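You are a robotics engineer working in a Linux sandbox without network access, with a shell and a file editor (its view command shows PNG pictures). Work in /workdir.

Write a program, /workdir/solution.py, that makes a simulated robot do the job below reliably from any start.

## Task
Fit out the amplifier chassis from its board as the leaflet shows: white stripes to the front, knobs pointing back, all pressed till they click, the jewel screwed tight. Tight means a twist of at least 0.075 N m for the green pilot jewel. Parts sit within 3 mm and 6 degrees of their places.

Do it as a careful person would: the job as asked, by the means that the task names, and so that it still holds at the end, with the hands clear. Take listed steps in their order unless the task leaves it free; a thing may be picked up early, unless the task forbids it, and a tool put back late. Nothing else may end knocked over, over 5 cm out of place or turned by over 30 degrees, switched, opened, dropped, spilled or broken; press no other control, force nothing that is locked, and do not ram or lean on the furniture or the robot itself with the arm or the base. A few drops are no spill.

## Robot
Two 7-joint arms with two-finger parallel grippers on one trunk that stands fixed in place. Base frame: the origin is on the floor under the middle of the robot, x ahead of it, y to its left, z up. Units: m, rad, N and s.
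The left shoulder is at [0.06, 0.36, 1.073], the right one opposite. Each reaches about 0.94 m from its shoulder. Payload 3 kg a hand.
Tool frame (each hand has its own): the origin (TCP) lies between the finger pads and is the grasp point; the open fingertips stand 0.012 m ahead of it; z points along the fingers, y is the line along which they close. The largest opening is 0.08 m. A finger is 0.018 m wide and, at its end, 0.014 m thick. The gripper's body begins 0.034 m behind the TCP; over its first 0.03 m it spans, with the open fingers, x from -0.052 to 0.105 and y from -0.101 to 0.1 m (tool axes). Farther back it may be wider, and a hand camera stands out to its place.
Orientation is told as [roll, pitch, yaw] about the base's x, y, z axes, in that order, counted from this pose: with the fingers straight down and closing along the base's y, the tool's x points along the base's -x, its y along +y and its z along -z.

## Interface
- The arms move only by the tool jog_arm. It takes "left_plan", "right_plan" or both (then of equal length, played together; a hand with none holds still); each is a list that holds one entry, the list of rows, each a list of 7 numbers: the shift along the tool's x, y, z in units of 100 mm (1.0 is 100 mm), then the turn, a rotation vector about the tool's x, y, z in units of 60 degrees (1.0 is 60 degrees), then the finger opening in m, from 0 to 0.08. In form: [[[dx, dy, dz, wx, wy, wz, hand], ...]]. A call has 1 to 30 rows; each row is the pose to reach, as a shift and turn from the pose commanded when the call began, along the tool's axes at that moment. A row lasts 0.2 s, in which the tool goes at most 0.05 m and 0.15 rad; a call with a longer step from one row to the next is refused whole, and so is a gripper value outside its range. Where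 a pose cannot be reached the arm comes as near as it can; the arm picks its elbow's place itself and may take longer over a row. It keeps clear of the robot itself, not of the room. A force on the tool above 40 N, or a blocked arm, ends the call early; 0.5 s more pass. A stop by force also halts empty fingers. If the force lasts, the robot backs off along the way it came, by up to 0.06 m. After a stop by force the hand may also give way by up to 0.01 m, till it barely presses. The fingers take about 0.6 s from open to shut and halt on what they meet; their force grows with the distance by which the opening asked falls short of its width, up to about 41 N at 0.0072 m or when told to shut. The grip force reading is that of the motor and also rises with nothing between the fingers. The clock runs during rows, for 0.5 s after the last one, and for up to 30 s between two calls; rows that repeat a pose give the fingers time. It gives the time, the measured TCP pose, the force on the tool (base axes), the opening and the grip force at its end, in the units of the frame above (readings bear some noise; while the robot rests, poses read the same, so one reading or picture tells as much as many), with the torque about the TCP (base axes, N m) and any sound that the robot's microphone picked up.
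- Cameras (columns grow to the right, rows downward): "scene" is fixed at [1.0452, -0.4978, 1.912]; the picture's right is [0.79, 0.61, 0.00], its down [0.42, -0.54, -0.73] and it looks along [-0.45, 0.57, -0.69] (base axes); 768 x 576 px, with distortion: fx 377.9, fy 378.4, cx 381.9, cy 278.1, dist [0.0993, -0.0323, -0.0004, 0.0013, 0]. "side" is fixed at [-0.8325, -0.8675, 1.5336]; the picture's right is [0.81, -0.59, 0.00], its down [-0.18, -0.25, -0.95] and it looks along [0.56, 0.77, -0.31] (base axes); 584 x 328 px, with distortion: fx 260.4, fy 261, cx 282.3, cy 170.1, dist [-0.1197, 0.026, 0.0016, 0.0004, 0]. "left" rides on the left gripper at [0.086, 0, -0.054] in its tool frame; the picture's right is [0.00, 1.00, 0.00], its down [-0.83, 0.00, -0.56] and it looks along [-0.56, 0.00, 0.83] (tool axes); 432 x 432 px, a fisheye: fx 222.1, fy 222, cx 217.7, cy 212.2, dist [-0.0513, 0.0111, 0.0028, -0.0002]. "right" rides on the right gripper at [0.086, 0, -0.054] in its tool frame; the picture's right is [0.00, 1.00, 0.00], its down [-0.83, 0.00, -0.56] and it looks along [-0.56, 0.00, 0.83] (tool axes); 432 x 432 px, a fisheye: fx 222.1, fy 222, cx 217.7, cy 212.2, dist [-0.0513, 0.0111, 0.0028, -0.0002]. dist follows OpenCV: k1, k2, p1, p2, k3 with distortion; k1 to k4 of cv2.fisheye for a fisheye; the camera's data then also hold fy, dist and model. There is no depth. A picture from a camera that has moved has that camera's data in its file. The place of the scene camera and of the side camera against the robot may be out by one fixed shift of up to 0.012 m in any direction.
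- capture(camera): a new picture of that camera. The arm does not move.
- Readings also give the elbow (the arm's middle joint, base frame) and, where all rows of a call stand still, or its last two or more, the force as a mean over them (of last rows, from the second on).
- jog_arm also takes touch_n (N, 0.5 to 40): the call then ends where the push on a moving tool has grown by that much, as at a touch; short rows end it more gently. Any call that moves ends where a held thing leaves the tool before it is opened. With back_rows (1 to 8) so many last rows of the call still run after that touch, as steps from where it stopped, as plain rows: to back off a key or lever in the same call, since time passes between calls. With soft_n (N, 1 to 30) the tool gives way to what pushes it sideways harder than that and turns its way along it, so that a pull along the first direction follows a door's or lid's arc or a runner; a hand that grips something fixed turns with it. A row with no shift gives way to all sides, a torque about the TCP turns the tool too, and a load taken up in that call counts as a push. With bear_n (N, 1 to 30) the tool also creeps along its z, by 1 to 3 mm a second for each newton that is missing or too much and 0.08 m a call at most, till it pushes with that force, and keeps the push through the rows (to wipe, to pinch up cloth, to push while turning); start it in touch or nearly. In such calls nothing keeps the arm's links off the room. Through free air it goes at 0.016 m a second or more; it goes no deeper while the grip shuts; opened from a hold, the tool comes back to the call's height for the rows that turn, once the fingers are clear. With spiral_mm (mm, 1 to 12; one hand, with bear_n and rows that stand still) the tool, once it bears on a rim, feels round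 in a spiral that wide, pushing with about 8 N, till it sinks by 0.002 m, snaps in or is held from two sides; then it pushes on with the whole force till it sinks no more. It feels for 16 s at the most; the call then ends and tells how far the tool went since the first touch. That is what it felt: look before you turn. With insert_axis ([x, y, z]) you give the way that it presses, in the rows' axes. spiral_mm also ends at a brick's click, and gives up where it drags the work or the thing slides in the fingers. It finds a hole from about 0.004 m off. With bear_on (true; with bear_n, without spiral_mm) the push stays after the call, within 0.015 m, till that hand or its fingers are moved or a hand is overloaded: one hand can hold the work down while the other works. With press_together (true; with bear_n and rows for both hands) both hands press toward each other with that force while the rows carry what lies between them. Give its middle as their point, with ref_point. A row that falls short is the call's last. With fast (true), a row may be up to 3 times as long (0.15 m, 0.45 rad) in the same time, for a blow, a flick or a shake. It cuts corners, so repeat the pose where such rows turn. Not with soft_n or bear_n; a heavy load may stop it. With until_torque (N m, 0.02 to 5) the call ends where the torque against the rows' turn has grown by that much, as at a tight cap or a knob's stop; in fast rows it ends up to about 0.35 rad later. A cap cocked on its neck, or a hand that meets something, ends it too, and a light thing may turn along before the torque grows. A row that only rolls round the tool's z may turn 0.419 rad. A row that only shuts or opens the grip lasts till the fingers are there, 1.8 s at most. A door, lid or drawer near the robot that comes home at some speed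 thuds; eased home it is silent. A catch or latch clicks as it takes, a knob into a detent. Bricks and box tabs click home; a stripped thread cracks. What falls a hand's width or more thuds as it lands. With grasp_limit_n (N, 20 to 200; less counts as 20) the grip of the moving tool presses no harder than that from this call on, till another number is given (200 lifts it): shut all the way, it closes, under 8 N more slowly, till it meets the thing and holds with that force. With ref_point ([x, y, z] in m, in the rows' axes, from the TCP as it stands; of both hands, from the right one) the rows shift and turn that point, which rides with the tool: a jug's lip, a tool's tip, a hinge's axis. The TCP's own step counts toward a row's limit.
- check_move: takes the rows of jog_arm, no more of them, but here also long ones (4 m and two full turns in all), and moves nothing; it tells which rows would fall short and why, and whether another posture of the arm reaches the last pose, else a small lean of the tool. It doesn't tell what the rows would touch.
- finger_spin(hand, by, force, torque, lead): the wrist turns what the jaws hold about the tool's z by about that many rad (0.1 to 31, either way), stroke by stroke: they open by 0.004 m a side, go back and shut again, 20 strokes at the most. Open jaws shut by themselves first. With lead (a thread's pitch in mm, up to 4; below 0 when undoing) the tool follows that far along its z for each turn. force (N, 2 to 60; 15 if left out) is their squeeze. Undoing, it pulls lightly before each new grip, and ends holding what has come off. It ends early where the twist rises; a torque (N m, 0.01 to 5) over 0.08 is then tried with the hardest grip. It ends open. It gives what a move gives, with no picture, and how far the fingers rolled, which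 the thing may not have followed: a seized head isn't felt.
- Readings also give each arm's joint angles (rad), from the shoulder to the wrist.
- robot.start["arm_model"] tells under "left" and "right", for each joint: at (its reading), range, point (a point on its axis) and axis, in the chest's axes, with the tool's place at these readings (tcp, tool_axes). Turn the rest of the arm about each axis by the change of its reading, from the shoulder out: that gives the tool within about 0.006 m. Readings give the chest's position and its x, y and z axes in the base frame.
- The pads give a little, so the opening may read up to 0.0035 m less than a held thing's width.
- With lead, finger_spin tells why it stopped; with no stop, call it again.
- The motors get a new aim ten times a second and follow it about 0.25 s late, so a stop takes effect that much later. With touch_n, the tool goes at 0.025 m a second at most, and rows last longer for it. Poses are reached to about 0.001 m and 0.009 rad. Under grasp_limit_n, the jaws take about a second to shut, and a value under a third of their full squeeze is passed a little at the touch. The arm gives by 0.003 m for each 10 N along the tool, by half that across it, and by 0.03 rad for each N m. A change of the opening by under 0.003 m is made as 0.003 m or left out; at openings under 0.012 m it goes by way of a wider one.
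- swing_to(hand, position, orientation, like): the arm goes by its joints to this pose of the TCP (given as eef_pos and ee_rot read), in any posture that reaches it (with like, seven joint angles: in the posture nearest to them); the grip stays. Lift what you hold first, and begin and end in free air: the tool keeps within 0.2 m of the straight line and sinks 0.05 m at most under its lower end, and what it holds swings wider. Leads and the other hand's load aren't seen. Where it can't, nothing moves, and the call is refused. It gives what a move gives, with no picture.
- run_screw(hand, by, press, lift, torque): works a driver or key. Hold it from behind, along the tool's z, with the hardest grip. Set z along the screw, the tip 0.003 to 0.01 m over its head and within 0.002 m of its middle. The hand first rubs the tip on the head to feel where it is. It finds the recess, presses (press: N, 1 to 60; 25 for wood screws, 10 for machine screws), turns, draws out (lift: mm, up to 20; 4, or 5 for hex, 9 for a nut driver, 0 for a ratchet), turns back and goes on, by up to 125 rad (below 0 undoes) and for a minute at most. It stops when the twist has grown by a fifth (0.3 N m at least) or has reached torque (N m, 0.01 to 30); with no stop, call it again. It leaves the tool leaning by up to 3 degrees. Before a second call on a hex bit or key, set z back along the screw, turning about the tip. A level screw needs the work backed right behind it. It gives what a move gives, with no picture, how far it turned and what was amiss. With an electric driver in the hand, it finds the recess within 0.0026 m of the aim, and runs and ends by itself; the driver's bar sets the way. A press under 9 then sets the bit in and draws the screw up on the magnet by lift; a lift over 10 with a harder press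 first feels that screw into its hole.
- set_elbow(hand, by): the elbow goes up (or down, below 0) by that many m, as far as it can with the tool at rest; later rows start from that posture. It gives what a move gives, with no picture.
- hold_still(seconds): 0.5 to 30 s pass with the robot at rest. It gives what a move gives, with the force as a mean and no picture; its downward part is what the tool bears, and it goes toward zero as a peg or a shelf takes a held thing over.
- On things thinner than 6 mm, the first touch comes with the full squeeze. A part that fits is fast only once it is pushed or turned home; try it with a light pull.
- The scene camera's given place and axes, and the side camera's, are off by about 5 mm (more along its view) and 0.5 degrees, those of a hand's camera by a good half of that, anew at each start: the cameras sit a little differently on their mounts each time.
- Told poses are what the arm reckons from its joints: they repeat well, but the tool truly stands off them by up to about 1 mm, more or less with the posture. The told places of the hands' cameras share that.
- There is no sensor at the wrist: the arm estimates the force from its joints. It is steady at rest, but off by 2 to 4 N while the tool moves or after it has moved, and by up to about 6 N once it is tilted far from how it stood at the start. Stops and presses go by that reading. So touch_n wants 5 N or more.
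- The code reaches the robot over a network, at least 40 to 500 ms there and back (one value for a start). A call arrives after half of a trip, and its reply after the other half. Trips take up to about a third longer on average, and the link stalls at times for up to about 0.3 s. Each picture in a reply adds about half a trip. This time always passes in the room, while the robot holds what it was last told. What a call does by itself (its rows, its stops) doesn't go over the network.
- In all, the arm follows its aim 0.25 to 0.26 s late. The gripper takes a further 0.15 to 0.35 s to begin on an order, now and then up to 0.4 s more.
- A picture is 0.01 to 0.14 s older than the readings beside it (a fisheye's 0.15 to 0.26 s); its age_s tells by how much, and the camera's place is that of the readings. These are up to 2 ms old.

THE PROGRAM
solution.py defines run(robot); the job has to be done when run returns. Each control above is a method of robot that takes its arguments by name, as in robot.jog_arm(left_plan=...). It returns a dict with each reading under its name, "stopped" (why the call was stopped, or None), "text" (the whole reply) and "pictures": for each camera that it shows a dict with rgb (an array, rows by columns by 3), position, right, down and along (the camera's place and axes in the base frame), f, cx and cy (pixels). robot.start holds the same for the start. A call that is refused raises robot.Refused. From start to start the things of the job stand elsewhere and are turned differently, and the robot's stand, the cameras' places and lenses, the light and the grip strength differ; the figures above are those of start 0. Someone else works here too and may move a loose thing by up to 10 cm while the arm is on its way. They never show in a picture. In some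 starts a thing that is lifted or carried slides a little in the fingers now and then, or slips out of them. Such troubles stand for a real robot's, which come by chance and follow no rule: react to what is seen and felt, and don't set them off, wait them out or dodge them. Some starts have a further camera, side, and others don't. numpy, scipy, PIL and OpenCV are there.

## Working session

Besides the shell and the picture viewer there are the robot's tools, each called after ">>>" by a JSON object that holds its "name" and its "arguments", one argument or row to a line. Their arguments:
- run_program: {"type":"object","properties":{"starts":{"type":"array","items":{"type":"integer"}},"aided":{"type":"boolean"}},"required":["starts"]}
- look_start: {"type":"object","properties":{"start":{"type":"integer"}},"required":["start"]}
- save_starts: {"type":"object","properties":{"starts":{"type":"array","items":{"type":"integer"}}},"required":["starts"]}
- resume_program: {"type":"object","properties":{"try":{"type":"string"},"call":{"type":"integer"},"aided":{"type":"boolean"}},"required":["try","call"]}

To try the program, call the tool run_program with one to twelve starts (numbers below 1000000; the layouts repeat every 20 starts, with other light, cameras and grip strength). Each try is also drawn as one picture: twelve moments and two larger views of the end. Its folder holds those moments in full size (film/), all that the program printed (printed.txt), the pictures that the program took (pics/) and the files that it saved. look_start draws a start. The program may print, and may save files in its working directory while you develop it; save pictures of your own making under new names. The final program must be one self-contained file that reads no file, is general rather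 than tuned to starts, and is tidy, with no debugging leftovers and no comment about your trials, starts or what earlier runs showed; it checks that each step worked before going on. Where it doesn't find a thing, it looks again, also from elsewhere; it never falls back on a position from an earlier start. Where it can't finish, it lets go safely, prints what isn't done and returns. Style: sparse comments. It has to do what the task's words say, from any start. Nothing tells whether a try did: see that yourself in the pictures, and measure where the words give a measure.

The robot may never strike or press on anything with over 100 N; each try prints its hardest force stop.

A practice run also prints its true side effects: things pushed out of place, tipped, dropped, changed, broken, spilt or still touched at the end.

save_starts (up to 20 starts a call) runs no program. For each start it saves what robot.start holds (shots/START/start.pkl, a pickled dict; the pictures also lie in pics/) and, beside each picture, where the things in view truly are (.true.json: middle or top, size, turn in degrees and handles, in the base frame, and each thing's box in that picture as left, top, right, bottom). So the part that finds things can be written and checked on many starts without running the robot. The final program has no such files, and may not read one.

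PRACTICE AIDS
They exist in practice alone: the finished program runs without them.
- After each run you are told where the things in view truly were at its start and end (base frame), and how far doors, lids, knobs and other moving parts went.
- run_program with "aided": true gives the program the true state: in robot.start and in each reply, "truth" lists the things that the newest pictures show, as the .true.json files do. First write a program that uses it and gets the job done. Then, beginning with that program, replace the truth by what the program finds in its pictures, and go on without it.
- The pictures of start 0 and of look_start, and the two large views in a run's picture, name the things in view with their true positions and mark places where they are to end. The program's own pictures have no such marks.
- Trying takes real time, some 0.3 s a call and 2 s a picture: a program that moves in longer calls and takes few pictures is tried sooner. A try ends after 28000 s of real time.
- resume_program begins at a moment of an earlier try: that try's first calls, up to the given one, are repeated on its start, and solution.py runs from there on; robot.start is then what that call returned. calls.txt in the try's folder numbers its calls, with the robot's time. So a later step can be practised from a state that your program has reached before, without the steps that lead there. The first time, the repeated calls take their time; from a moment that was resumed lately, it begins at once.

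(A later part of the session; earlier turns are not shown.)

View /tmp/m.png

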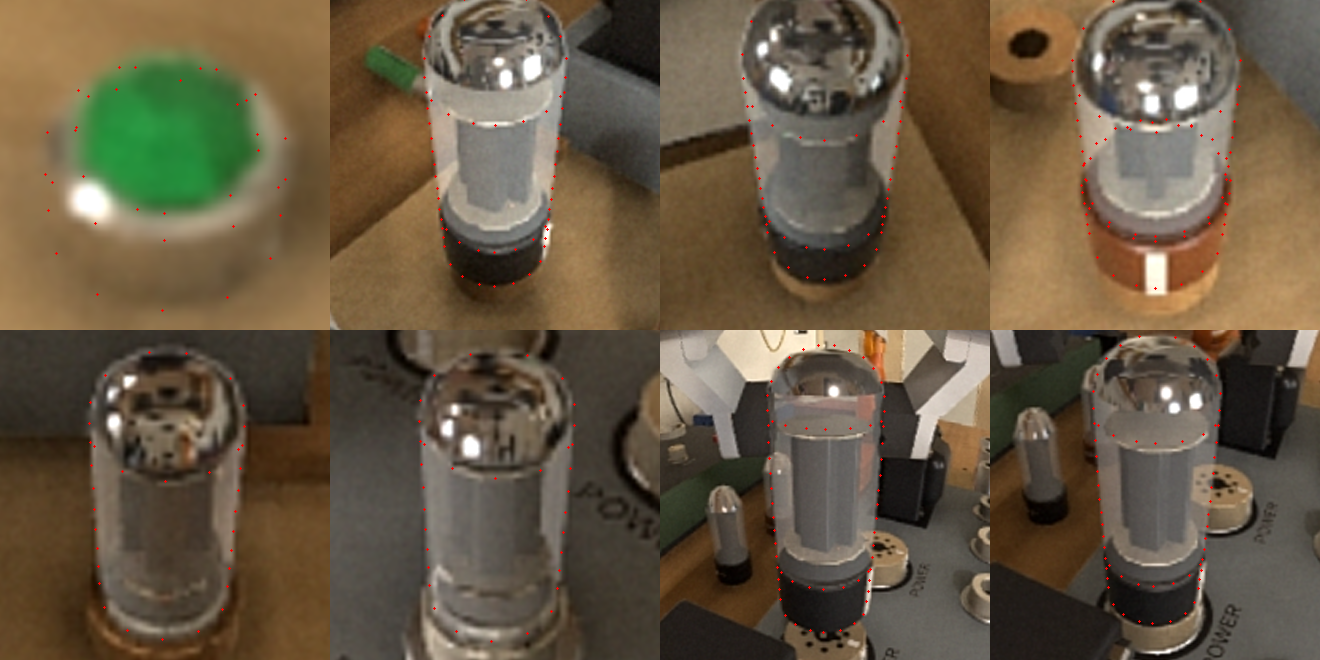

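```bash
cd /workdir; ls -la . dev runs | head -80; cat dev/p1_model.py
```

```text
.:
total 60
drwxr-xr-x  8 agent agent  4096 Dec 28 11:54 .
drwxr-xr-x 22 root  root   4096 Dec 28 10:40 ..
drwxr-xr-x  2 agent agent  4096 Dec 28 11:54 __pycache__
drwxr-xr-x  2 agent agent  4096 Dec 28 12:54 dev
drwxr-xr-x  2 agent agent  4096 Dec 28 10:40 pics
drwxr-xr-x 28 agent agent  4096 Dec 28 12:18 runs
drwxr-xr-x 22 agent agent  4096 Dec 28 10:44 shots
-rw-r--r--  1 agent agent 22296 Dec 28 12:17 solution.py
drwxr-xr-x  3 agent agent  4096 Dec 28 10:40 start0
-rw-r--r--  1 agent agent   462 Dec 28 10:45 tab.py

dev:
total 92
drwxr-xr-x 2 agent agent  4096 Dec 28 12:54 .
drwxr-xr-x 8 agent agent  4096 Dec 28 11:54 ..
-rw-r--r-- 1 agent agent 12792 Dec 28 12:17 aided_job.py
-rw-r--r-- 1 agent agent 10312 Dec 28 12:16 aided_job_v1.py
-rw-r--r-- 1 agent agent  3541 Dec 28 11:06 base.py
-rw-r--r-- 1 agent agent   394 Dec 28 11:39 exp_tail.py
-rw-r--r-- 1 agent agent  2212 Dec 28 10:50 geo.py
-rw-r--r-- 1 agent agent  3308 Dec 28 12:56 h.py
-rw-r--r-- 1 agent agent  1787 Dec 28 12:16 mock.py
-rw-r--r-- 1 agent agent   870 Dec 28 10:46 mont.py
-rw-r--r-- 1 agent agent  5935 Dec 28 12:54 p1_model.py
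-rw-r--r-- 1 agent agent  3714 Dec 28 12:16 p2_arm.py
-rw-r--r-- 1 agent agent  8393 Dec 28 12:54 p3_camera.py
-rw-r--r-- 1 agent agent  6325 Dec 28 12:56 p4_parts.py

runs:
total 112
drwxr-xr-x 28 agent agent 4096 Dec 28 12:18 .
drwxr-xr-x  8 agent agent 4096 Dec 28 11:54 ..
drwxr-xr-x  4 agent agent 4096 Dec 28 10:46 002_start0
drwxr-xr-x  4 agent agent 4096 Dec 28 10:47 003_start0
drwxr-xr-x  4 agent agent 4096 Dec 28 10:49 004_start0
drwxr-xr-x  4 agent agent 4096 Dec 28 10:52 005_start0
drwxr-xr-x  4 agent agent 4096 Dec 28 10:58 006_start0
drwxr-xr-x  4 agent agent 4096 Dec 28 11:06 007_start0
drwxr-xr-x  4 agent agent 4096 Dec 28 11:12 008_start0
drwxr-xr-x  4 agent agent 4096 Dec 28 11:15 009_start0
drwxr-xr-x  4 agent agent 4096 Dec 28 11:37 010_start0
drwxr-xr-x  4 agent agent 4096 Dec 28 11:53 011_start0
drwxr-xr-x  4 agent agent 4096 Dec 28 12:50 012_start1
drwxr-xr-x  4 agent agent 4096 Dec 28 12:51 012_start2
drwxr-xr-x  4 agent agent 4096 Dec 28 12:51 012_start3
drwxr-xr-x  4 agent agent 4096 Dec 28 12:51 012_start4
drwxr-xr-x  4 agent agent 4096 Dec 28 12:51 013_start10
drwxr-xr-x  4 agent agent 4096 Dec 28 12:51 013_start11
drwxr-xr-x  4 agent agent 4096 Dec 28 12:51 013_start12
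drwxr-xr-x  4 agent agent 4096 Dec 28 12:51 013_start13
drwxr-xr-x  4 agent agent 4096 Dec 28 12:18 013_start14
drwxr-xr-x  4 agent agent 4096 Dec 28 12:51 013_start15
drwxr-xr-x  4 agent agent 4096 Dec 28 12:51 013_start16
drwxr-xr-x  4 agent agent 4096 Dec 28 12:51 013_start5
drwxr-xr-x  4 agent agent 4096 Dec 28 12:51 013_start6
drwxr-xr-x  4 agent agent 4096 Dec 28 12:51 013_start7
drwxr-xr-x  4 agent agent 4096 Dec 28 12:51 013_start8
drwxr-xr-x  4 agent agent 4096 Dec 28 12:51 013_start9
"""Fits out the valve amplifier chassis from its kit board, in the leaflet's order."""
from dataclasses import dataclass, field
from functools import cache, cached_property

import cv2
import numpy as np
from scipy import ndimage
from scipy.optimize import least_squares
from scipy.spatial.transform import Rotation

rad = np.radians
UP = np.array([0.0, 0.0, 1.0])
FINGERS_DOWN = np.diag([-1.0, 1.0, -1.0])


# ---------------------------------------------------------------- the kit

@dataclass(frozen=True)
class Kind:
    """A kind of part. Heights count from its seat, the face that it stands on."""
    name: str
    radius: float
    height: float
    waist: float       # radius where it is gripped
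    grip: float        # height of the TCP
    pins: float        # how far it reaches below its seat
    cup: float         # height of its cup on the board
    travel: float      # from the first touch on the rim to fully home
    keyed: bool


JEWEL = Kind('jewel', 0.0105, 0.017, 0.0105, 0.0150, 0.0, 0.0, 0.005, False)
KNOB = Kind('knob', 0.011, 0.018, 0.011, 0.0165, 0.0, 0.0, 0.012, True)
POWER = Kind('power valve', 0.016, 0.088, 0.015, 0.070, 0.013, 0.014, 0.013, True)
RECTIFIER = Kind('rectifier', 0.016, 0.068, 0.014, 0.050, 0.013, 0.014, 0.013, True)
CAN = Kind('filter can', 0.017, 0.063, 0.017, 0.050, 0.013, 0.014, 0.013, True)
PREAMP = Kind('preamp valve', 0.0105, 0.045, 0.0105, 0.032, 0.008, 0.010, 0.007, False)
SHIELD = Kind('shield', 0.014, 0.062, 0.014, 0.052, 0.0, 0.0, 0.009, False)

# Chassis frame: origin mid deck, x to the back, y to the left.
DECK = (0.0875, 0.18)
DECK_HEIGHT = 0.048
STRIP = -0.049
PILOT = (-0.068, 0.11)
SHAFTS = [(-0.068, -0.05), (-0.068, -0.11)]
OCTALS = [(0.0505, 0.04), (0.0505, -0.03), (-0.018, 0.075), (-0.018, 0.145)]
NOVALS = [(-0.018, -0.025), (-0.018, -0.08), (-0.018, -0.135)]
OCTAL_TOP, NOVAL_TOP = 0.014, 0.012
TRANSFORMERS = [((0.052, 0.132), (0.027, 0.046), 0.070), ((0.054, -0.125), (0.024, 0.040), 0.056)]
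BOARD = ((-0.01, 0.0), (0.115, 0.36))
LEAFLET = (0.193, 0.42, 0.265)

# The leaflet's steps: kind, place on the deck, height of the seat over the deck.
STEPS = ([(JEWEL, PILOT, 0.005)] + [(KNOB, p, 0.002) for p in SHAFTS]
         + [(POWER, p, OCTAL_TOP) for p in OCTALS[:2]]
         + [(RECTIFIER, OCTALS[2], OCTAL_TOP), (CAN, OCTALS[3], OCTAL_TOP)]
         + [(PREAMP, p, NOVAL_TOP + 0.001) for p in NOVALS] + [(SHIELD, p, 0.002) for p in NOVALS])


@dataclass(eq=False)
class Part:
    kind: Kind
    seat: np.ndarray
    turn: float = 0.0      # 0: stripe to the robot, pointer away from it


@dataclass
class Frame:
    origin: np.ndarray
    yaw: float

    def at(self, xy, z=0.0):
        return self.world(np.array([xy[0], xy[1], z]))

    def world(self, points):
        return self.origin + points @ yawed(self.yaw).T

    def local(self, points):
        return (points - self.origin) @ yawed(self.yaw)


def yawed(angle):
    c, s = np.cos(angle), np.sin(angle)
    return np.array([[c, -s, 0], [s, c, 0], [0, 0, 1.0]])


def wrap(angle):
    return (angle + np.pi) % (2 * np.pi) - np.pi


def tool_axes(yaw, tilt):
    """Jaws level, fingers leaning by tilt toward the direction yaw."""
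    return Rotation.from_euler('yz', [-tilt, yaw]).as_matrix() @ FINGERS_DOWN


# ---------------------------------------------------------------- clearance and reach

def box_shell(x, y, z, pitch=0.008):
    axes = [np.linspace(a, b, int(np.ceil(abs(b - a) / pitch)) + 1) for a, b in (x, y, z)]
    grid = np.stack(np.meshgrid(*axes, indexing='ij'), -1)
    inner = np.zeros(grid.shape[:3], bool)
    inner[1:-1, 1:-1, 1:-1] = True
    return grid[~inner]


HAND = np.vstack([
    box_shell((-0.021, 0.021), (-0.102, 0.102), (-0.034, -0.05)),
    box_shell((-0.026, 0.026), (-0.102, 0.102), (-0.065, -0.13), 0.018),
    box_shell((-0.052, -0.028), (-0.017, 0.017), (-0.046, -0.087), 0.012),
    box_shell((0.074, 0.112), (-0.013, 0.013), (-0.048, -0.09), 0.013),
    box_shell((0.03, 0.074), (-0.005, 0.005), (-0.07, -0.09), 0.015),
    box_shell((-0.045, 0.045), (-0.045, 0.045), (-0.11, -0.24), 0.03)])
FINGER = np.vstack([box_shell((-0.009, 0.009), (0, 0.015), (0.012, -0.006), 0.006),
                    box_shell((-0.0105, 0.0105), (0.005, 0.027), (-0.018, -0.034), 0.008)])


def hand_points(opening):
    finger = FINGER + [0, opening / 2, 0]
    return np.vstack([HAND, finger, finger * [1, -1, 1]])


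def column(side, above):
    return np.hypot(np.maximum(side, 0), np.maximum(above, 0)) + np.minimum(np.maximum(side, above), 0)


def post(centre, radius, top):
    """An obstacle tells how far points are beside it and above it."""
    def gaps(p):
        return np.hypot(p[..., 0] - centre[0], p[..., 1] - centre[1]) - radius, p[..., 2] - top
    return gaps


def block(frame, centre, half, top, slope=0.0):
    def gaps(p):
        q = frame.local(p) - [*centre, 0]
        side = column(np.abs(q[..., 0]) - half[0], np.abs(q[..., 1]) - half[1])
        return side, (q[..., 2] - top - slope * np.clip(q[..., 0], -half[0], half[0])) / np.hypot(1, slope)
    return gaps


def body(part):
    return post(part.seat, part.kind.radius, part.seat[2] + part.kind.height)


def clearance(points, obstacles):
    return min(column(*gaps(points)).min() for gaps in obstacles)


def clears(points, obstacles, beside, above):
    return not any(((side < beside) & (over < above)).any() for side, over in (gaps(points) for gaps in obstacles))


def reach_margin(side, position, axes):
    """Metres left before the arm is stretched out; below 0 also where the wrist runs out of turn."""
    fingers = axes[:, 2]
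    arm = position - 0.207 * fingers - [0.06, 0.36 if side == 'left' else -0.36, 1.073]
    along = arm @ fingers
    across = arm - along * fingers
    twist = np.arctan2(-across @ axes[:, 1], -across @ axes[:, 0])
    if abs(twist) > rad(105):
        return -1.0
    return 0.7194 - np.hypot(np.linalg.norm(across) - 0.088, along)
```

```bash
cd /workdir; cat dev/p2_arm.py dev/p3_camera.py
```

```text
# ---------------------------------------------------------------- the arms

class Trouble(Exception):
    pass


class Arm:
    """One arm. A pose is (position, yaw, tilt)."""

    def __init__(self, robot, side):
        self.robot, self.side = robot, side
        self.reply = robot.start
        self.opening = self.read('width')
        self.sounds = ''
        self.resync()

    def read(self, name):
        return self.reply[f'{self.side}_{name}']

    def measured(self):
        axes = Rotation.from_euler('xyz', self.read('ee_rot')).as_matrix() @ FINGERS_DOWN
        return np.array(self.read('eef_pos')), axes

    def resync(self):
        self.position, self.axes = self.measured()

    def pose(self):
        yaw = np.arctan2(-self.axes[0, 1], self.axes[1, 1])
        return self.position.copy(), yaw, np.arcsin(self.axes[:, 2] @ yawed(yaw)[:, 0])

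    def note(self, reply):
        self.reply = reply
        self.sounds += str(reply.get('heard') or '')

    def play(self, poses, **options):
        """Runs through (position, axes) poses, one a row; False if that ended early."""
        for first in range(0, len(poses), 30):
            part = poses[first:first + 30]
            rows = [[*(self.axes.T @ (p - self.position) * 10),
                     *Rotation.from_matrix(self.axes.T @ a).as_rotvec() / rad(60), self.opening] for p, a in part]
            self.note(self.robot.jog_arm(**{f'{self.side}_plan': [np.array(rows).tolist()]}, **options))
            stop = self.reply['stopped']
            if stop and "on the row's line" in stop:
                way = part[-1][0] - self.position
                self.position = self.position + way * ((self.measured()[0] - self.position) @ way) / (way @ way + 1e-12)
                return False
            self.position, self.axes = part[-1]
            if stop or 'bear_n' in options or 'out of reach' in self.reply['text']:
                self.resync()
                return False
        return True

    def move(self, *stations, step=0.035, rest=1, **options):
        """Straight lines through the stations; one that is repeated makes a pause."""
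        poses, (p0, yaw0, tilt0) = [], self.pose()
        for p, yaw, tilt in stations:
            turn = np.hypot(yaw - yaw0, tilt - tilt0)
            count = int(np.ceil(max(np.linalg.norm(p - p0) / step, turn / 0.131, 1)))
            for t in np.arange(1, count + 1) / count:
                poses.append((p0 + t * (p - p0), tool_axes(yaw0 + t * (yaw - yaw0), tilt0 + t * (tilt - tilt0))))
            p0, yaw0, tilt0 = p, yaw, tilt
        return self.play(poses + poses[-1:] * rest, **options)

    def settle(self, tolerance=0.0008):
        """In free air: takes out what is left between the pose asked for and the one measured."""
        goal = self.position, self.axes
        for _ in range(2):
            position, axes = self.measured()
            if np.linalg.norm(position - goal[0]) < tolerance and Rotation.from_matrix(axes.T @ goal[1]).magnitude() < 0.008:
                break
            self.resync()
            self.play([goal] * 2)

    def shift(self, by, step=0.015, rest=1, **options):
        count = max(1, int(np.ceil(np.linalg.norm(by) / step)))
        poses = [(self.position + np.array(by) * k / count, self.axes) for k in range(1, count + 1)]
        return self.play(poses + poses[-1:] * rest, **options)

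    def jaws(self, opening):
        self.opening = opening
        self.play([(self.position, self.axes)])
        return self.read('width')

    def bear(self, force, rows=3, **options):
        down = (self.axes.T @ -UP).tolist()
        self.play([(self.position, self.axes)] * rows, bear_n=force, insert_axis=down, **options)


# ---------------------------------------------------------------- pictures

def unit(v):
    return v / (np.linalg.norm(v, axis=-1, keepdims=True) + 1e-12)


@dataclass
class Camera:
    mount: np.ndarray = field(default_factory=lambda: np.zeros(6))     # off its told place: shift and turn
    grey: np.ndarray = field(default_factory=lambda: np.zeros(3))      # how it shows the deck


class View:
    def __init__(self, picture, camera, hidden=()):
        self.rgb = picture['rgb'].astype(np.float32)
        self.camera = camera
        self.told = np.array(picture['position'], float)
        self.told_axes = Rotation.from_matrix([picture['right'], picture['down'], picture['along']]).as_matrix()
        self.focal = np.array([picture['f'], picture.get('fy', picture['f'])])
        self.middle = np.array([picture['cx'], picture['cy']])
        self.dist = np.array(picture.get('dist', np.zeros(5)), float)
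        self.fisheye = picture.get('model') == 'fisheye'
        rows, columns = np.indices(self.rgb.shape[:2])
        self.valid = np.ones(rows.shape, np.float32)
        if self.fisheye:
            self.valid[np.hypot(columns - self.middle[0], rows - self.middle[1]) > 1.03 * self.focal[0]] = 0
        for box in hidden:
            cv2.fillConvexPoly(self.valid, cv2.convexHull(self.project(box).astype(np.int32)), 0)

    @property
    def eye(self):
        return self.told + self.camera.mount[:3] @ self.told_axes

    @property
    def axes(self):
        return Rotation.from_rotvec(self.camera.mount[3:]).as_matrix() @ self.told_axes

    def project(self, points):
        q = (points - self.eye) @ self.axes.T
        k = self.dist
        if self.fisheye:
            r = np.hypot(q[..., 0], q[..., 1]) + 1e-12
            t = np.minimum(np.arctan2(r, q[..., 2]), 1.6)
            m = q[..., :2] * (t * np.polyval([*k[3::-1], 1], t * t) / r)[..., None]
        else:
            m = np.clip(q[..., :2] / np.maximum(q[..., 2:], 1e-3), -1.5, 1.5)
            m = m * np.polyval([k[1], k[0], 1], (m * m).sum(-1))[..., None]
        return m * self.focal + self.middle

    @cached_property
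    def tones(self):
        r, g, b = cv2.split(np.log(cv2.GaussianBlur(self.rgb, (0, 0), 0.7) + 8))
        return np.dstack([r - g, b - g, (r + g + b) / 3])

    @cached_property
    def slopes(self):
        du, dv = (cv2.Sobel(self.tones * np.float32([1.5, 1.5, 1]), -1, *order, scale=1 / 8) for order in ((1, 0), (0, 1)))
        return np.dstack([(du * du).sum(-1), (du * dv).sum(-1), (dv * dv).sum(-1)])

    @staticmethod
    def pick(pixels, *images):
        """Each image's values at the pixels; 0 outside it."""
        flat = pixels.astype(np.float32).reshape(-1, 2)
        grid = np.resize(flat, (len(flat) // 256 + 1, 256, 2))
        return [cv2.remap(image, grid, None, cv2.INTER_LINEAR).reshape(-1, *image.shape[2:])[:len(flat)]
                .reshape(*pixels.shape[:-1], *image.shape[2:]) for image in images]

    def sample(self, points, *images):
        return self.pick(self.project(points), *images)


def plan_grid(half_x, half_y, pitch):
    xs, ys = (np.arange(-round(h / pitch), round(h / pitch) + 1) * pitch for h in (half_x, half_y))
    return np.stack(np.meshgrid(xs, ys, [0.0], indexing='ij'), -1)[:, :, 0]


# ---------------------------------------------------------------- finding the chassis

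def within(grid, centre, radius):
    return np.hypot(grid[..., 0] - centre[0], grid[..., 1] - centre[1]) < radius


def deck_drawing(pitch):
    grid = plan_grid(DECK[0] + 0.008, DECK[1], pitch)
    cream, black = (160, 140, 100), (30, 28, 28)
    drawing = np.full(grid.shape, (110, 80, 45), np.float32)
    drawing[np.abs(grid[..., 0]) < DECK[0]] = 75, 78, 78
    drawing[(grid[..., 0] > -DECK[0]) & (grid[..., 0] < STRIP)] = cream
    for centre, half, _ in TRANSFORMERS:
        drawing[(np.abs(grid[..., :2] - centre) < half).all(-1)] = black
    for places, radius, hole in ((OCTALS, 0.017, 0.005), (NOVALS, 0.0125, 0.006)):
        for place in places:
            drawing[within(grid, np.add(place, (0.004, 0)), radius)] = cream
            drawing[within(grid, np.add(place, (0.006, 0)), hole)] = black
    return cv2.GaussianBlur(drawing, (0, 0), 0.8)


def spot_chassis(views, pitch=0.004):
    """(match, frame) of the likeliest deck in front of the robot."""
    drawing, grid = deck_drawing(pitch), plan_grid(0.34, 0.56, pitch)
    inner = grid[drawing.shape[0] // 2:, drawing.shape[1] // 2:]

    def best(heights, yaws):
        found = []
        for z in heights:
            for yaw in yaws:
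                frame = Frame(np.array([0.68, 0.0, z]), yaw)
                match = sum(cv2.matchTemplate(v.sample(frame.world(grid), v.rgb)[0], drawing, cv2.TM_CCOEFF_NORMED)
                            for v in views) / len(views)
                at = np.unravel_index(match.argmax(), match.shape)
                found.append((match[at], Frame(frame.world(inner[at]), yaw)))
        return max(found, key=lambda f: f[0])

    _, rough = best(np.arange(0.76, 1.07, 0.03), rad(np.arange(-32, 33, 8)))
    return best(rough.origin[2] + np.arange(-0.02, 0.021, 0.005), rough.yaw + rad(np.arange(-4, 5, 2)))


MARK_PITCH = 0.0005


def detail(rgb):
    grey = np.log(rgb.mean(-1) + 25, dtype=np.float32)
    return cv2.GaussianBlur(grey, (0, 0), 1.0) - cv2.GaussianBlur(grey, (0, 0), 4.0)


def socket_marks():
    """Landmarks as (place in the chassis frame, look from above)."""
    grid = plan_grid(0.022, 0.022, MARK_PITCH)
    octal = within(grid, (0, 0), 0.017) & ~within(grid, (0, 0), 0.0043) & ~within(grid, (-0.0052, 0), 0.0014)
    for angle in rad(np.arange(22.5, 360, 45)):
        octal &= ~within(grid, 0.0087 * yawed(angle)[:, 0], 0.0015)
    noval = within(grid, (0, 0), 0.0125) & ~within(grid, (0, 0), 0.0071)
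    octal, noval = (detail(50.0 + 100 * face[..., None]) for face in (octal, noval))
    return ([(np.array([*p, OCTAL_TOP]), octal[19:-19, 19:-19]) for p in OCTALS]
            + [(np.array([*p, NOVAL_TOP]), noval[16:-16, 16:-16]) for p in NOVALS])


def sightings(view, chassis, marks, slack):
    """(view, place, pixel) of the landmarks that show within slack of where they are expected."""
    found = []
    for place, look in marks:
        half = (np.array(look.shape) // 2) * MARK_PITCH
        grid = plan_grid(*(half + slack), MARK_PITCH)
        rgb, valid = view.sample(chassis.world(grid + place), view.rgb, view.valid)
        if unit(view.eye - chassis.world(place))[2] < 0.55:
            continue
        match = cv2.matchTemplate(detail(rgb), look, cv2.TM_CCOEFF_NORMED)
        i, j = np.unravel_index(match.argmax(), match.shape)
        if match[i, j] < 0.55 or not (0 < i < len(match) - 1 and 0 < j < len(match) - 1):
            continue
        if valid[i:i + look.shape[0], j:j + look.shape[1]].min() < 1:
            continue
        peak = [k + (c - a) / (2 * (2 * b - a - c)) for k, (a, b, c) in ((i, match[i - 1:i + 2, j]), (j, match[i, j - 1:j + 2]))]
        offset = (np.array(peak) - len(match) // 2) * MARK_PITCH
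        found.append((view, place, view.project(chassis.world(place + [*offset, 0]))))
    return found


def adjust(chassis, seen, mounts, level=None):
    """Fits the chassis and the camera mounts to the sightings; gives the frame and the misses in pixels."""
    def misses(x):
        for mount, values in zip(mounts, x[4:].reshape(-1, 6)):
            mount[:] = values
        frame = Frame(x[:3], x[3])
        return np.array([view.project(frame.world(place)) - pixel for view, place, pixel in seen])

    def residuals(x):
        off_level = 0 if level is None else (x[2] - level) / 0.0001
        return np.r_[misses(x).ravel(), off_level, (x[4:].reshape(-1, 6) / np.repeat([0.004, 0.007], 3)).ravel()]

    x = least_squares(residuals, np.r_[chassis.origin, chassis.yaw, np.ravel(mounts)], loss='soft_l1', x_scale=0.002).x
    return Frame(x[:3], x[3]), np.linalg.norm(misses(x), axis=1)


def balance(views, chassis):
    """Takes each camera's grey from the cream strip."""
    strip = chassis.world(plan_grid(0.01, DECK[1] - 0.02, 0.003) + [PILOT[0], 0, 0]).reshape(-1, 3)
    for view in views:
        samples = [tones[valid > 0.99] for tones, valid in
                   (v.sample(strip, v.tones, v.valid) for v in views if v.camera is view.camera)]
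        view.camera.grey = np.median(np.vstack(samples), 0) - (0.11, -0.19, 0.57)
```

```bash
cd /workdir; cat dev/p4_parts.py dev/h.py
```

```text
# ---------------------------------------------------------------- finding the parts

# Colours against the deck's grey: log red/green, log blue/green, log brightness; then their spreads.
COLOURS = {
    'glass': ((0.03, -0.01, 0.20), (0.08, 0.08, 0.50)),
    'chrome': ((0.06, -0.04, 0.15), (0.08, 0.10, 0.70)),
    'steel': ((0.08, -0.08, 0.45), (0.07, 0.11, 0.50)),
    'black': ((0.10, -0.10, -1.2), (0.25, 0.30, 0.50)),
    'hollow': ((0.25, -0.35, -0.9), (0.30, 0.40, 0.55)),
    'brown': ((0.44, -0.40, -0.4), (0.12, 0.20, 0.60)),
    'oxblood': ((0.58, -0.22, -0.6), (0.20, 0.25, 0.60)),
    'blue': ((-0.12, 0.48, -0.2), (0.20, 0.25, 0.70)),
    'green': ((-0.80, -0.62, -0.2), (0.35, 0.30, 0.70)),
    'mirror': ((0.17, -0.25, 0.1), (0.20, 0.25, 0.90))}


def dome(radius, foot, top, colour):
    return [(radius * np.cos(a), foot + (top - foot) * np.sin(a), colour) for a in rad(np.arange(15, 91, 15))]


# Outlines from the middle of the seat to the top, in mm: radius, height, colour on the way there.
PROFILES = {
    JEWEL: [(5, 0, 'hollow'), (10.5, 0, 'mirror'), (10.5, 9.5, 'mirror'), (8, 10, 'mirror')] + dome(8, 10, 17.4, 'green'),
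    KNOB: [(10.8, 0, 'oxblood'), (10.5, 17.7, 'oxblood'), (0, 17.7, 'oxblood')],
    POWER: [(16, 0, 'black'), (16, 20, 'black'), (16, 69, 'glass'), (16, 73, 'chrome')] + dome(16, 73, 89, 'chrome'),
    RECTIFIER: [(16, 0, 'hollow'), (16, 22, 'brown'), (15, 22, 'brown'), (15, 56, 'glass')] + dome(15, 56, 68.4, 'chrome'),
    CAN: [(17, 0, 'black'), (17, 5, 'black'), (17, 62, 'blue'), (14.6, 63, 'blue'), (0, 63, 'steel')],
    PREAMP: [(10.5, 0, 'glass'), (10.5, 36, 'glass'), (10.5, 38.5, 'chrome')] + dome(10.5, 38.5, 45, 'chrome'),
    SHIELD: [(12.5, 0, 'hollow'), (13.8, 0, 'steel'), (13.6, 62, 'steel'), (7, 62, 'steel'), (0, 62, 'hollow')]}


@cache
def skin(kind):
    """Sample points of a kind: on its flanks, round its rims and on its faces."""
    flanks, rims, faces = [], [], []
    a, before, was = np.zeros(2), None, None
    for *b, colour in PROFILES[kind]:
        b = np.array(b) / 1000
        length = np.linalg.norm(b - a)
        normal = unit(b - a)[::-1] * [1, -1]
        if before is not None and (colour != was or normal @ before < 0.9):
            rims += [(*a, angle, *before, *normal) for angle in np.arange(0, 6.28, 0.006 / max(a[0], 0.006))]
        count = int(np.ceil(length / 0.005))
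        for t in (np.arange(count) + 0.5) / count:
            r, h = a + t * (b - a)
            flanks += [(r, h, side, *normal, length / count) for side in (-1, 1) if normal[0] > 0.1]
            faces += [(r, h, angle, *normal, r * length / count, *np.ravel(COLOURS[colour]))
                      for angle in rad(np.arange(0, 360, 45) + 22.5 * (len(faces) % 16 > 0))]
        a, before, was = b, normal, colour
    return [np.array(rows).T for rows in (flanks, rims, faces)]


def evidence(kind, view, seats, axes):
    """For each pose: how well the edges and the colours agree, and the share of the part that is in the picture."""
    flanks, rims, faces = skin(kind)
    seats, axes = seats[:, None], axes[:, None]
    to_eye = view.eye - seats
    up = (to_eye * axes).sum(-1)
    front = unit(to_eye - up[..., None] * axes)
    out, side = (to_eye * front).sum(-1), np.cross(axes, front)

    def place(r, h, angle):
        radial = np.cos(angle)[..., None] * front + np.sin(angle)[..., None] * side
        return seats + r[:, None] * radial + h[:, None] * axes, radial

    def facing(r, h, angle, normal):
        return normal[0] * (out * np.cos(angle) - r) + normal[1] * (up - h)

    r, h, sign, *normal, length = flanks
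    cosine = (r - normal[1] * (up - h) / normal[0]) / (out + 1e-9)
    flank, radial = place(r, h, sign * np.arccos(np.clip(cosine, -1, 1)))
    flank_way = np.cross(normal[0][:, None] * radial + normal[1][:, None] * axes, unit(view.eye - flank))
    r, h, angle = rims[:3]
    rim, radial = place(r, h, angle)
    shows = np.maximum(facing(r, h, angle, rims[3:5]), facing(r, h, angle, rims[5:7])) > 0
    points, ways = np.concatenate([flank, rim], 1), np.concatenate([flank_way, np.cross(axes, radial)], 1)
    weight = np.concatenate([(np.abs(cosine) < 1) * length, shows * 0.004], 1)
    pixels = view.project(points)
    tu, tv = np.moveaxis(unit(view.project(points + 0.001 * ways) - pixels), -1, 0)
    (uu, uv, vv), valid = (np.moveaxis(x, -1, 0) for x in view.pick(pixels, view.slopes, view.valid[..., None]))
    across = np.sqrt(np.maximum(tv * tv * uu - 2 * tu * tv * uv + tu * tu * vv, 0))
    along = np.sqrt(np.maximum(uu + vv - across ** 2, 0))
    seen = weight * valid[0]
    edges = (seen * (across - along) / (across + along + EDGE)).sum(1) / (seen.sum(1) + 1e-9)

    r, h, angle, *normal, area = faces[:6]
    tones, valid = view.sample(place(r, h, angle)[0], view.tones, view.valid)
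    area = area * np.maximum(facing(r, h, angle, normal), 0) * valid
    alike = np.exp(-0.5 * (((tones - view.camera.grey - faces[6:9].T) / faces[9:].T) ** 2).sum(-1))
    return edges, (area * alike).sum(1) / (area.sum(1) + 1e-12), seen.sum(1) / weight.sum(1)


EDGE = 0.08


def likeness(kind, views, seats, axes, colour_weight=0.5):
    total = shown = 0
    for view in views:
        edges, colours, share = evidence(kind, view, seats, axes)
        total, shown = total + share * (edges + colour_weight * colours), shown + share
    return total / np.maximum(shown, 0.6 * min(len(views), 2))


def refine(kind, views, seat, axis, shifts, leans=(), pivot=0.0, rounds=7, count=120, colour_weight=0.3):
    """(likeness, seat, axis) of the best pose within about those shifts and leans of the given one."""
    moves = np.array([[*s, 0, 0, 0] for s in shifts] + [[0, 0, 0, *lean] for lean in leans])
    rng = np.random.default_rng(0)
    mean, spread = np.zeros(len(moves)), np.eye(len(moves))
    for _ in range(rounds):
        tries = np.vstack([mean, rng.multivariate_normal(mean, spread, count)])
        axes = unit(axis + tries @ moves[:, 3:])
        seats = seat + tries @ moves[:, :3] + pivot * (axis - axes)
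        scores = likeness(kind, views, seats, axes, colour_weight)
        top = tries[np.argsort(0.003 * (tries ** 2).sum(1) - scores)[:count // 10]]
        mean, spread = top.mean(0), np.cov(top.T).reshape(spread.shape) + 0.1 * spread
    return scores[0], seats[0], axes[0]
import pickle,glob,os,sys,time
src=''.join(open(f'/workdir/dev/{n}.py').read() for n in ('p1_model','p2_arm','p3_camera','p4_parts') if os.path.exists(f'/workdir/dev/{n}.py'))
import types; _m=types.ModuleType('sol'); sys.modules['sol']=_m; exec(compile(src,'sol','exec'),_m.__dict__); globals().update({k:v for k,v in _m.__dict__.items() if not k.startswith('__')})
from PIL import Image
np.set_printoptions(precision=2,suppress=True,linewidth=160)
RUNS=[d for d in sorted(glob.glob('/workdir/runs/01[23]_start*')) if os.path.exists(d+'/s_right5.pkl')]
def hidden(p,R,w):
    f=[b+[0,w/2,0] for b in (box_shell((-0.010,0.010),(-0.001,0.016),(0.013,-0.008),1),box_shell((-0.0115,0.0115),(0.003,0.029),(-0.008,-0.036),1))]
    body=[box_shell((-0.021,0.023),(y,y+0.026),(-0.033,-0.05),1) for y in np.arange(-0.104,0.1,0.026)]+[box_shell((0.02,0.03),(y,y+0.026),(-0.036,-0.13),0.02) for y in np.arange(-0.104,0.1,0.026)]
    return [p+b@R.T for b in f+[b*[1,-1,1] for b in f]+body]
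def mk(r,side,mount):
    p=np.array(r[side+'_eef_pos']); R=Rotation.from_euler('xyz',r[side+'_ee_rot']).as_matrix()@FINGERS_DOWN
    v=View(r['pictures'][side],mount,hidden(p,R,r[side+'_width'])); v.p,v.R,v.r,v.side=p,R,r,side
    return v
def ld(f,mounts):
    r=pickle.load(open(f,'rb')); side=list(r['pictures'])[0]
    return mk(r,side,mounts[side])
def zero(): return {'left':Camera(),'right':Camera()}
def calib(d):
    o,y,m=pickle.load(open(d+'/calib.pk','rb')); cams={s:Camera(m[s]) for s in m}; ch=Frame(o,y)
    sv=[ld(f'{d}/s_{s}{k}.pkl',cams) for s in m for k in range(6)]
    balance([v for v in sv if v.p[2]<1.1],ch)
    return ch,cams,sv
def tile(ims,cols,out='/tmp/m.png'):
    ims=[np.clip(i,0,255).astype(np.uint8) for i in ims]; ims=[np.dstack([i]*3) if i.ndim==2 else i for i in ims]
    h=max(i.shape[0] for i in ims); w=max(i.shape[1] for i in ims); M=np.zeros((h*((len(ims)+cols-1)//cols),w*cols,3),np.uint8)
    for k,i in enumerate(ims): M[(k//cols)*h:(k//cols)*h+i.shape[0],(k%cols)*w:(k%cols)*w+i.shape[1]]=i
    Image.fromarray(M).save(out)
NAMES = {JEWEL: 'green pilot jewel', KNOB: 'oxblood pointer knob', POWER: 'tall power valve', RECTIFIER: 'brown-based rectifier valve', CAN: 'blue filter can', PREAMP: 'small preamp valve', SHIELD: 'valve shield'}
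KINDS={n:k for k,n in NAMES.items()}
def true_parts(r):
    return [(KINDS[t['name']],np.array([*t['centre'][:2],t['foot_top_z'][1]-KINDS[t['name']].height]),wrap(rad(t['yaw']+90)),t['tilt']) for t in r['truth'] if t['name'] in KINDS]
def overlay(k,v,seat,axis,size=110,zoom=3):
    fl,ri,_=skin(k); to=v.eye-seat; up=to@axis; fr=unit(to-up*axis); out=to@fr; sd=np.cross(axis,fr)
    P=[]
    for r,h,sg,n0,n1,_ in fl.T:
        c=(r-n1*(up-h)/n0)/out
        if abs(c)<1: P.append(seat+h*axis+r*(c*fr+sg*np.sqrt(1-c*c)*sd))
    for r,h,a,b0,b1,n0,n1 in ri.T:
        if max(b0*(out*np.cos(a)-r)+b1*(up-h),n0*(out*np.cos(a)-r)+n1*(up-h))>0: P.append(seat+h*axis+r*(np.cos(a)*fr+np.sin(a)*sd))
    uv=v.project(np.array(P)); c=uv.mean(0); size=max(size,1.15*np.ptp(uv,axis=0).max()); z=330/size
    M=np.array([[-z,0,165+z*c[0]],[0,-z,165+z*c[1]]]); im=cv2.warpAffine(np.clip(v.rgb*1.3,0,255).astype(np.uint8),M,(330,330),flags=cv2.INTER_CUBIC)
    for p in uv: cv2.circle(im,tuple((M@[*p,1]).round().astype(int)),1,(255,0,0),-1)
    return im
```

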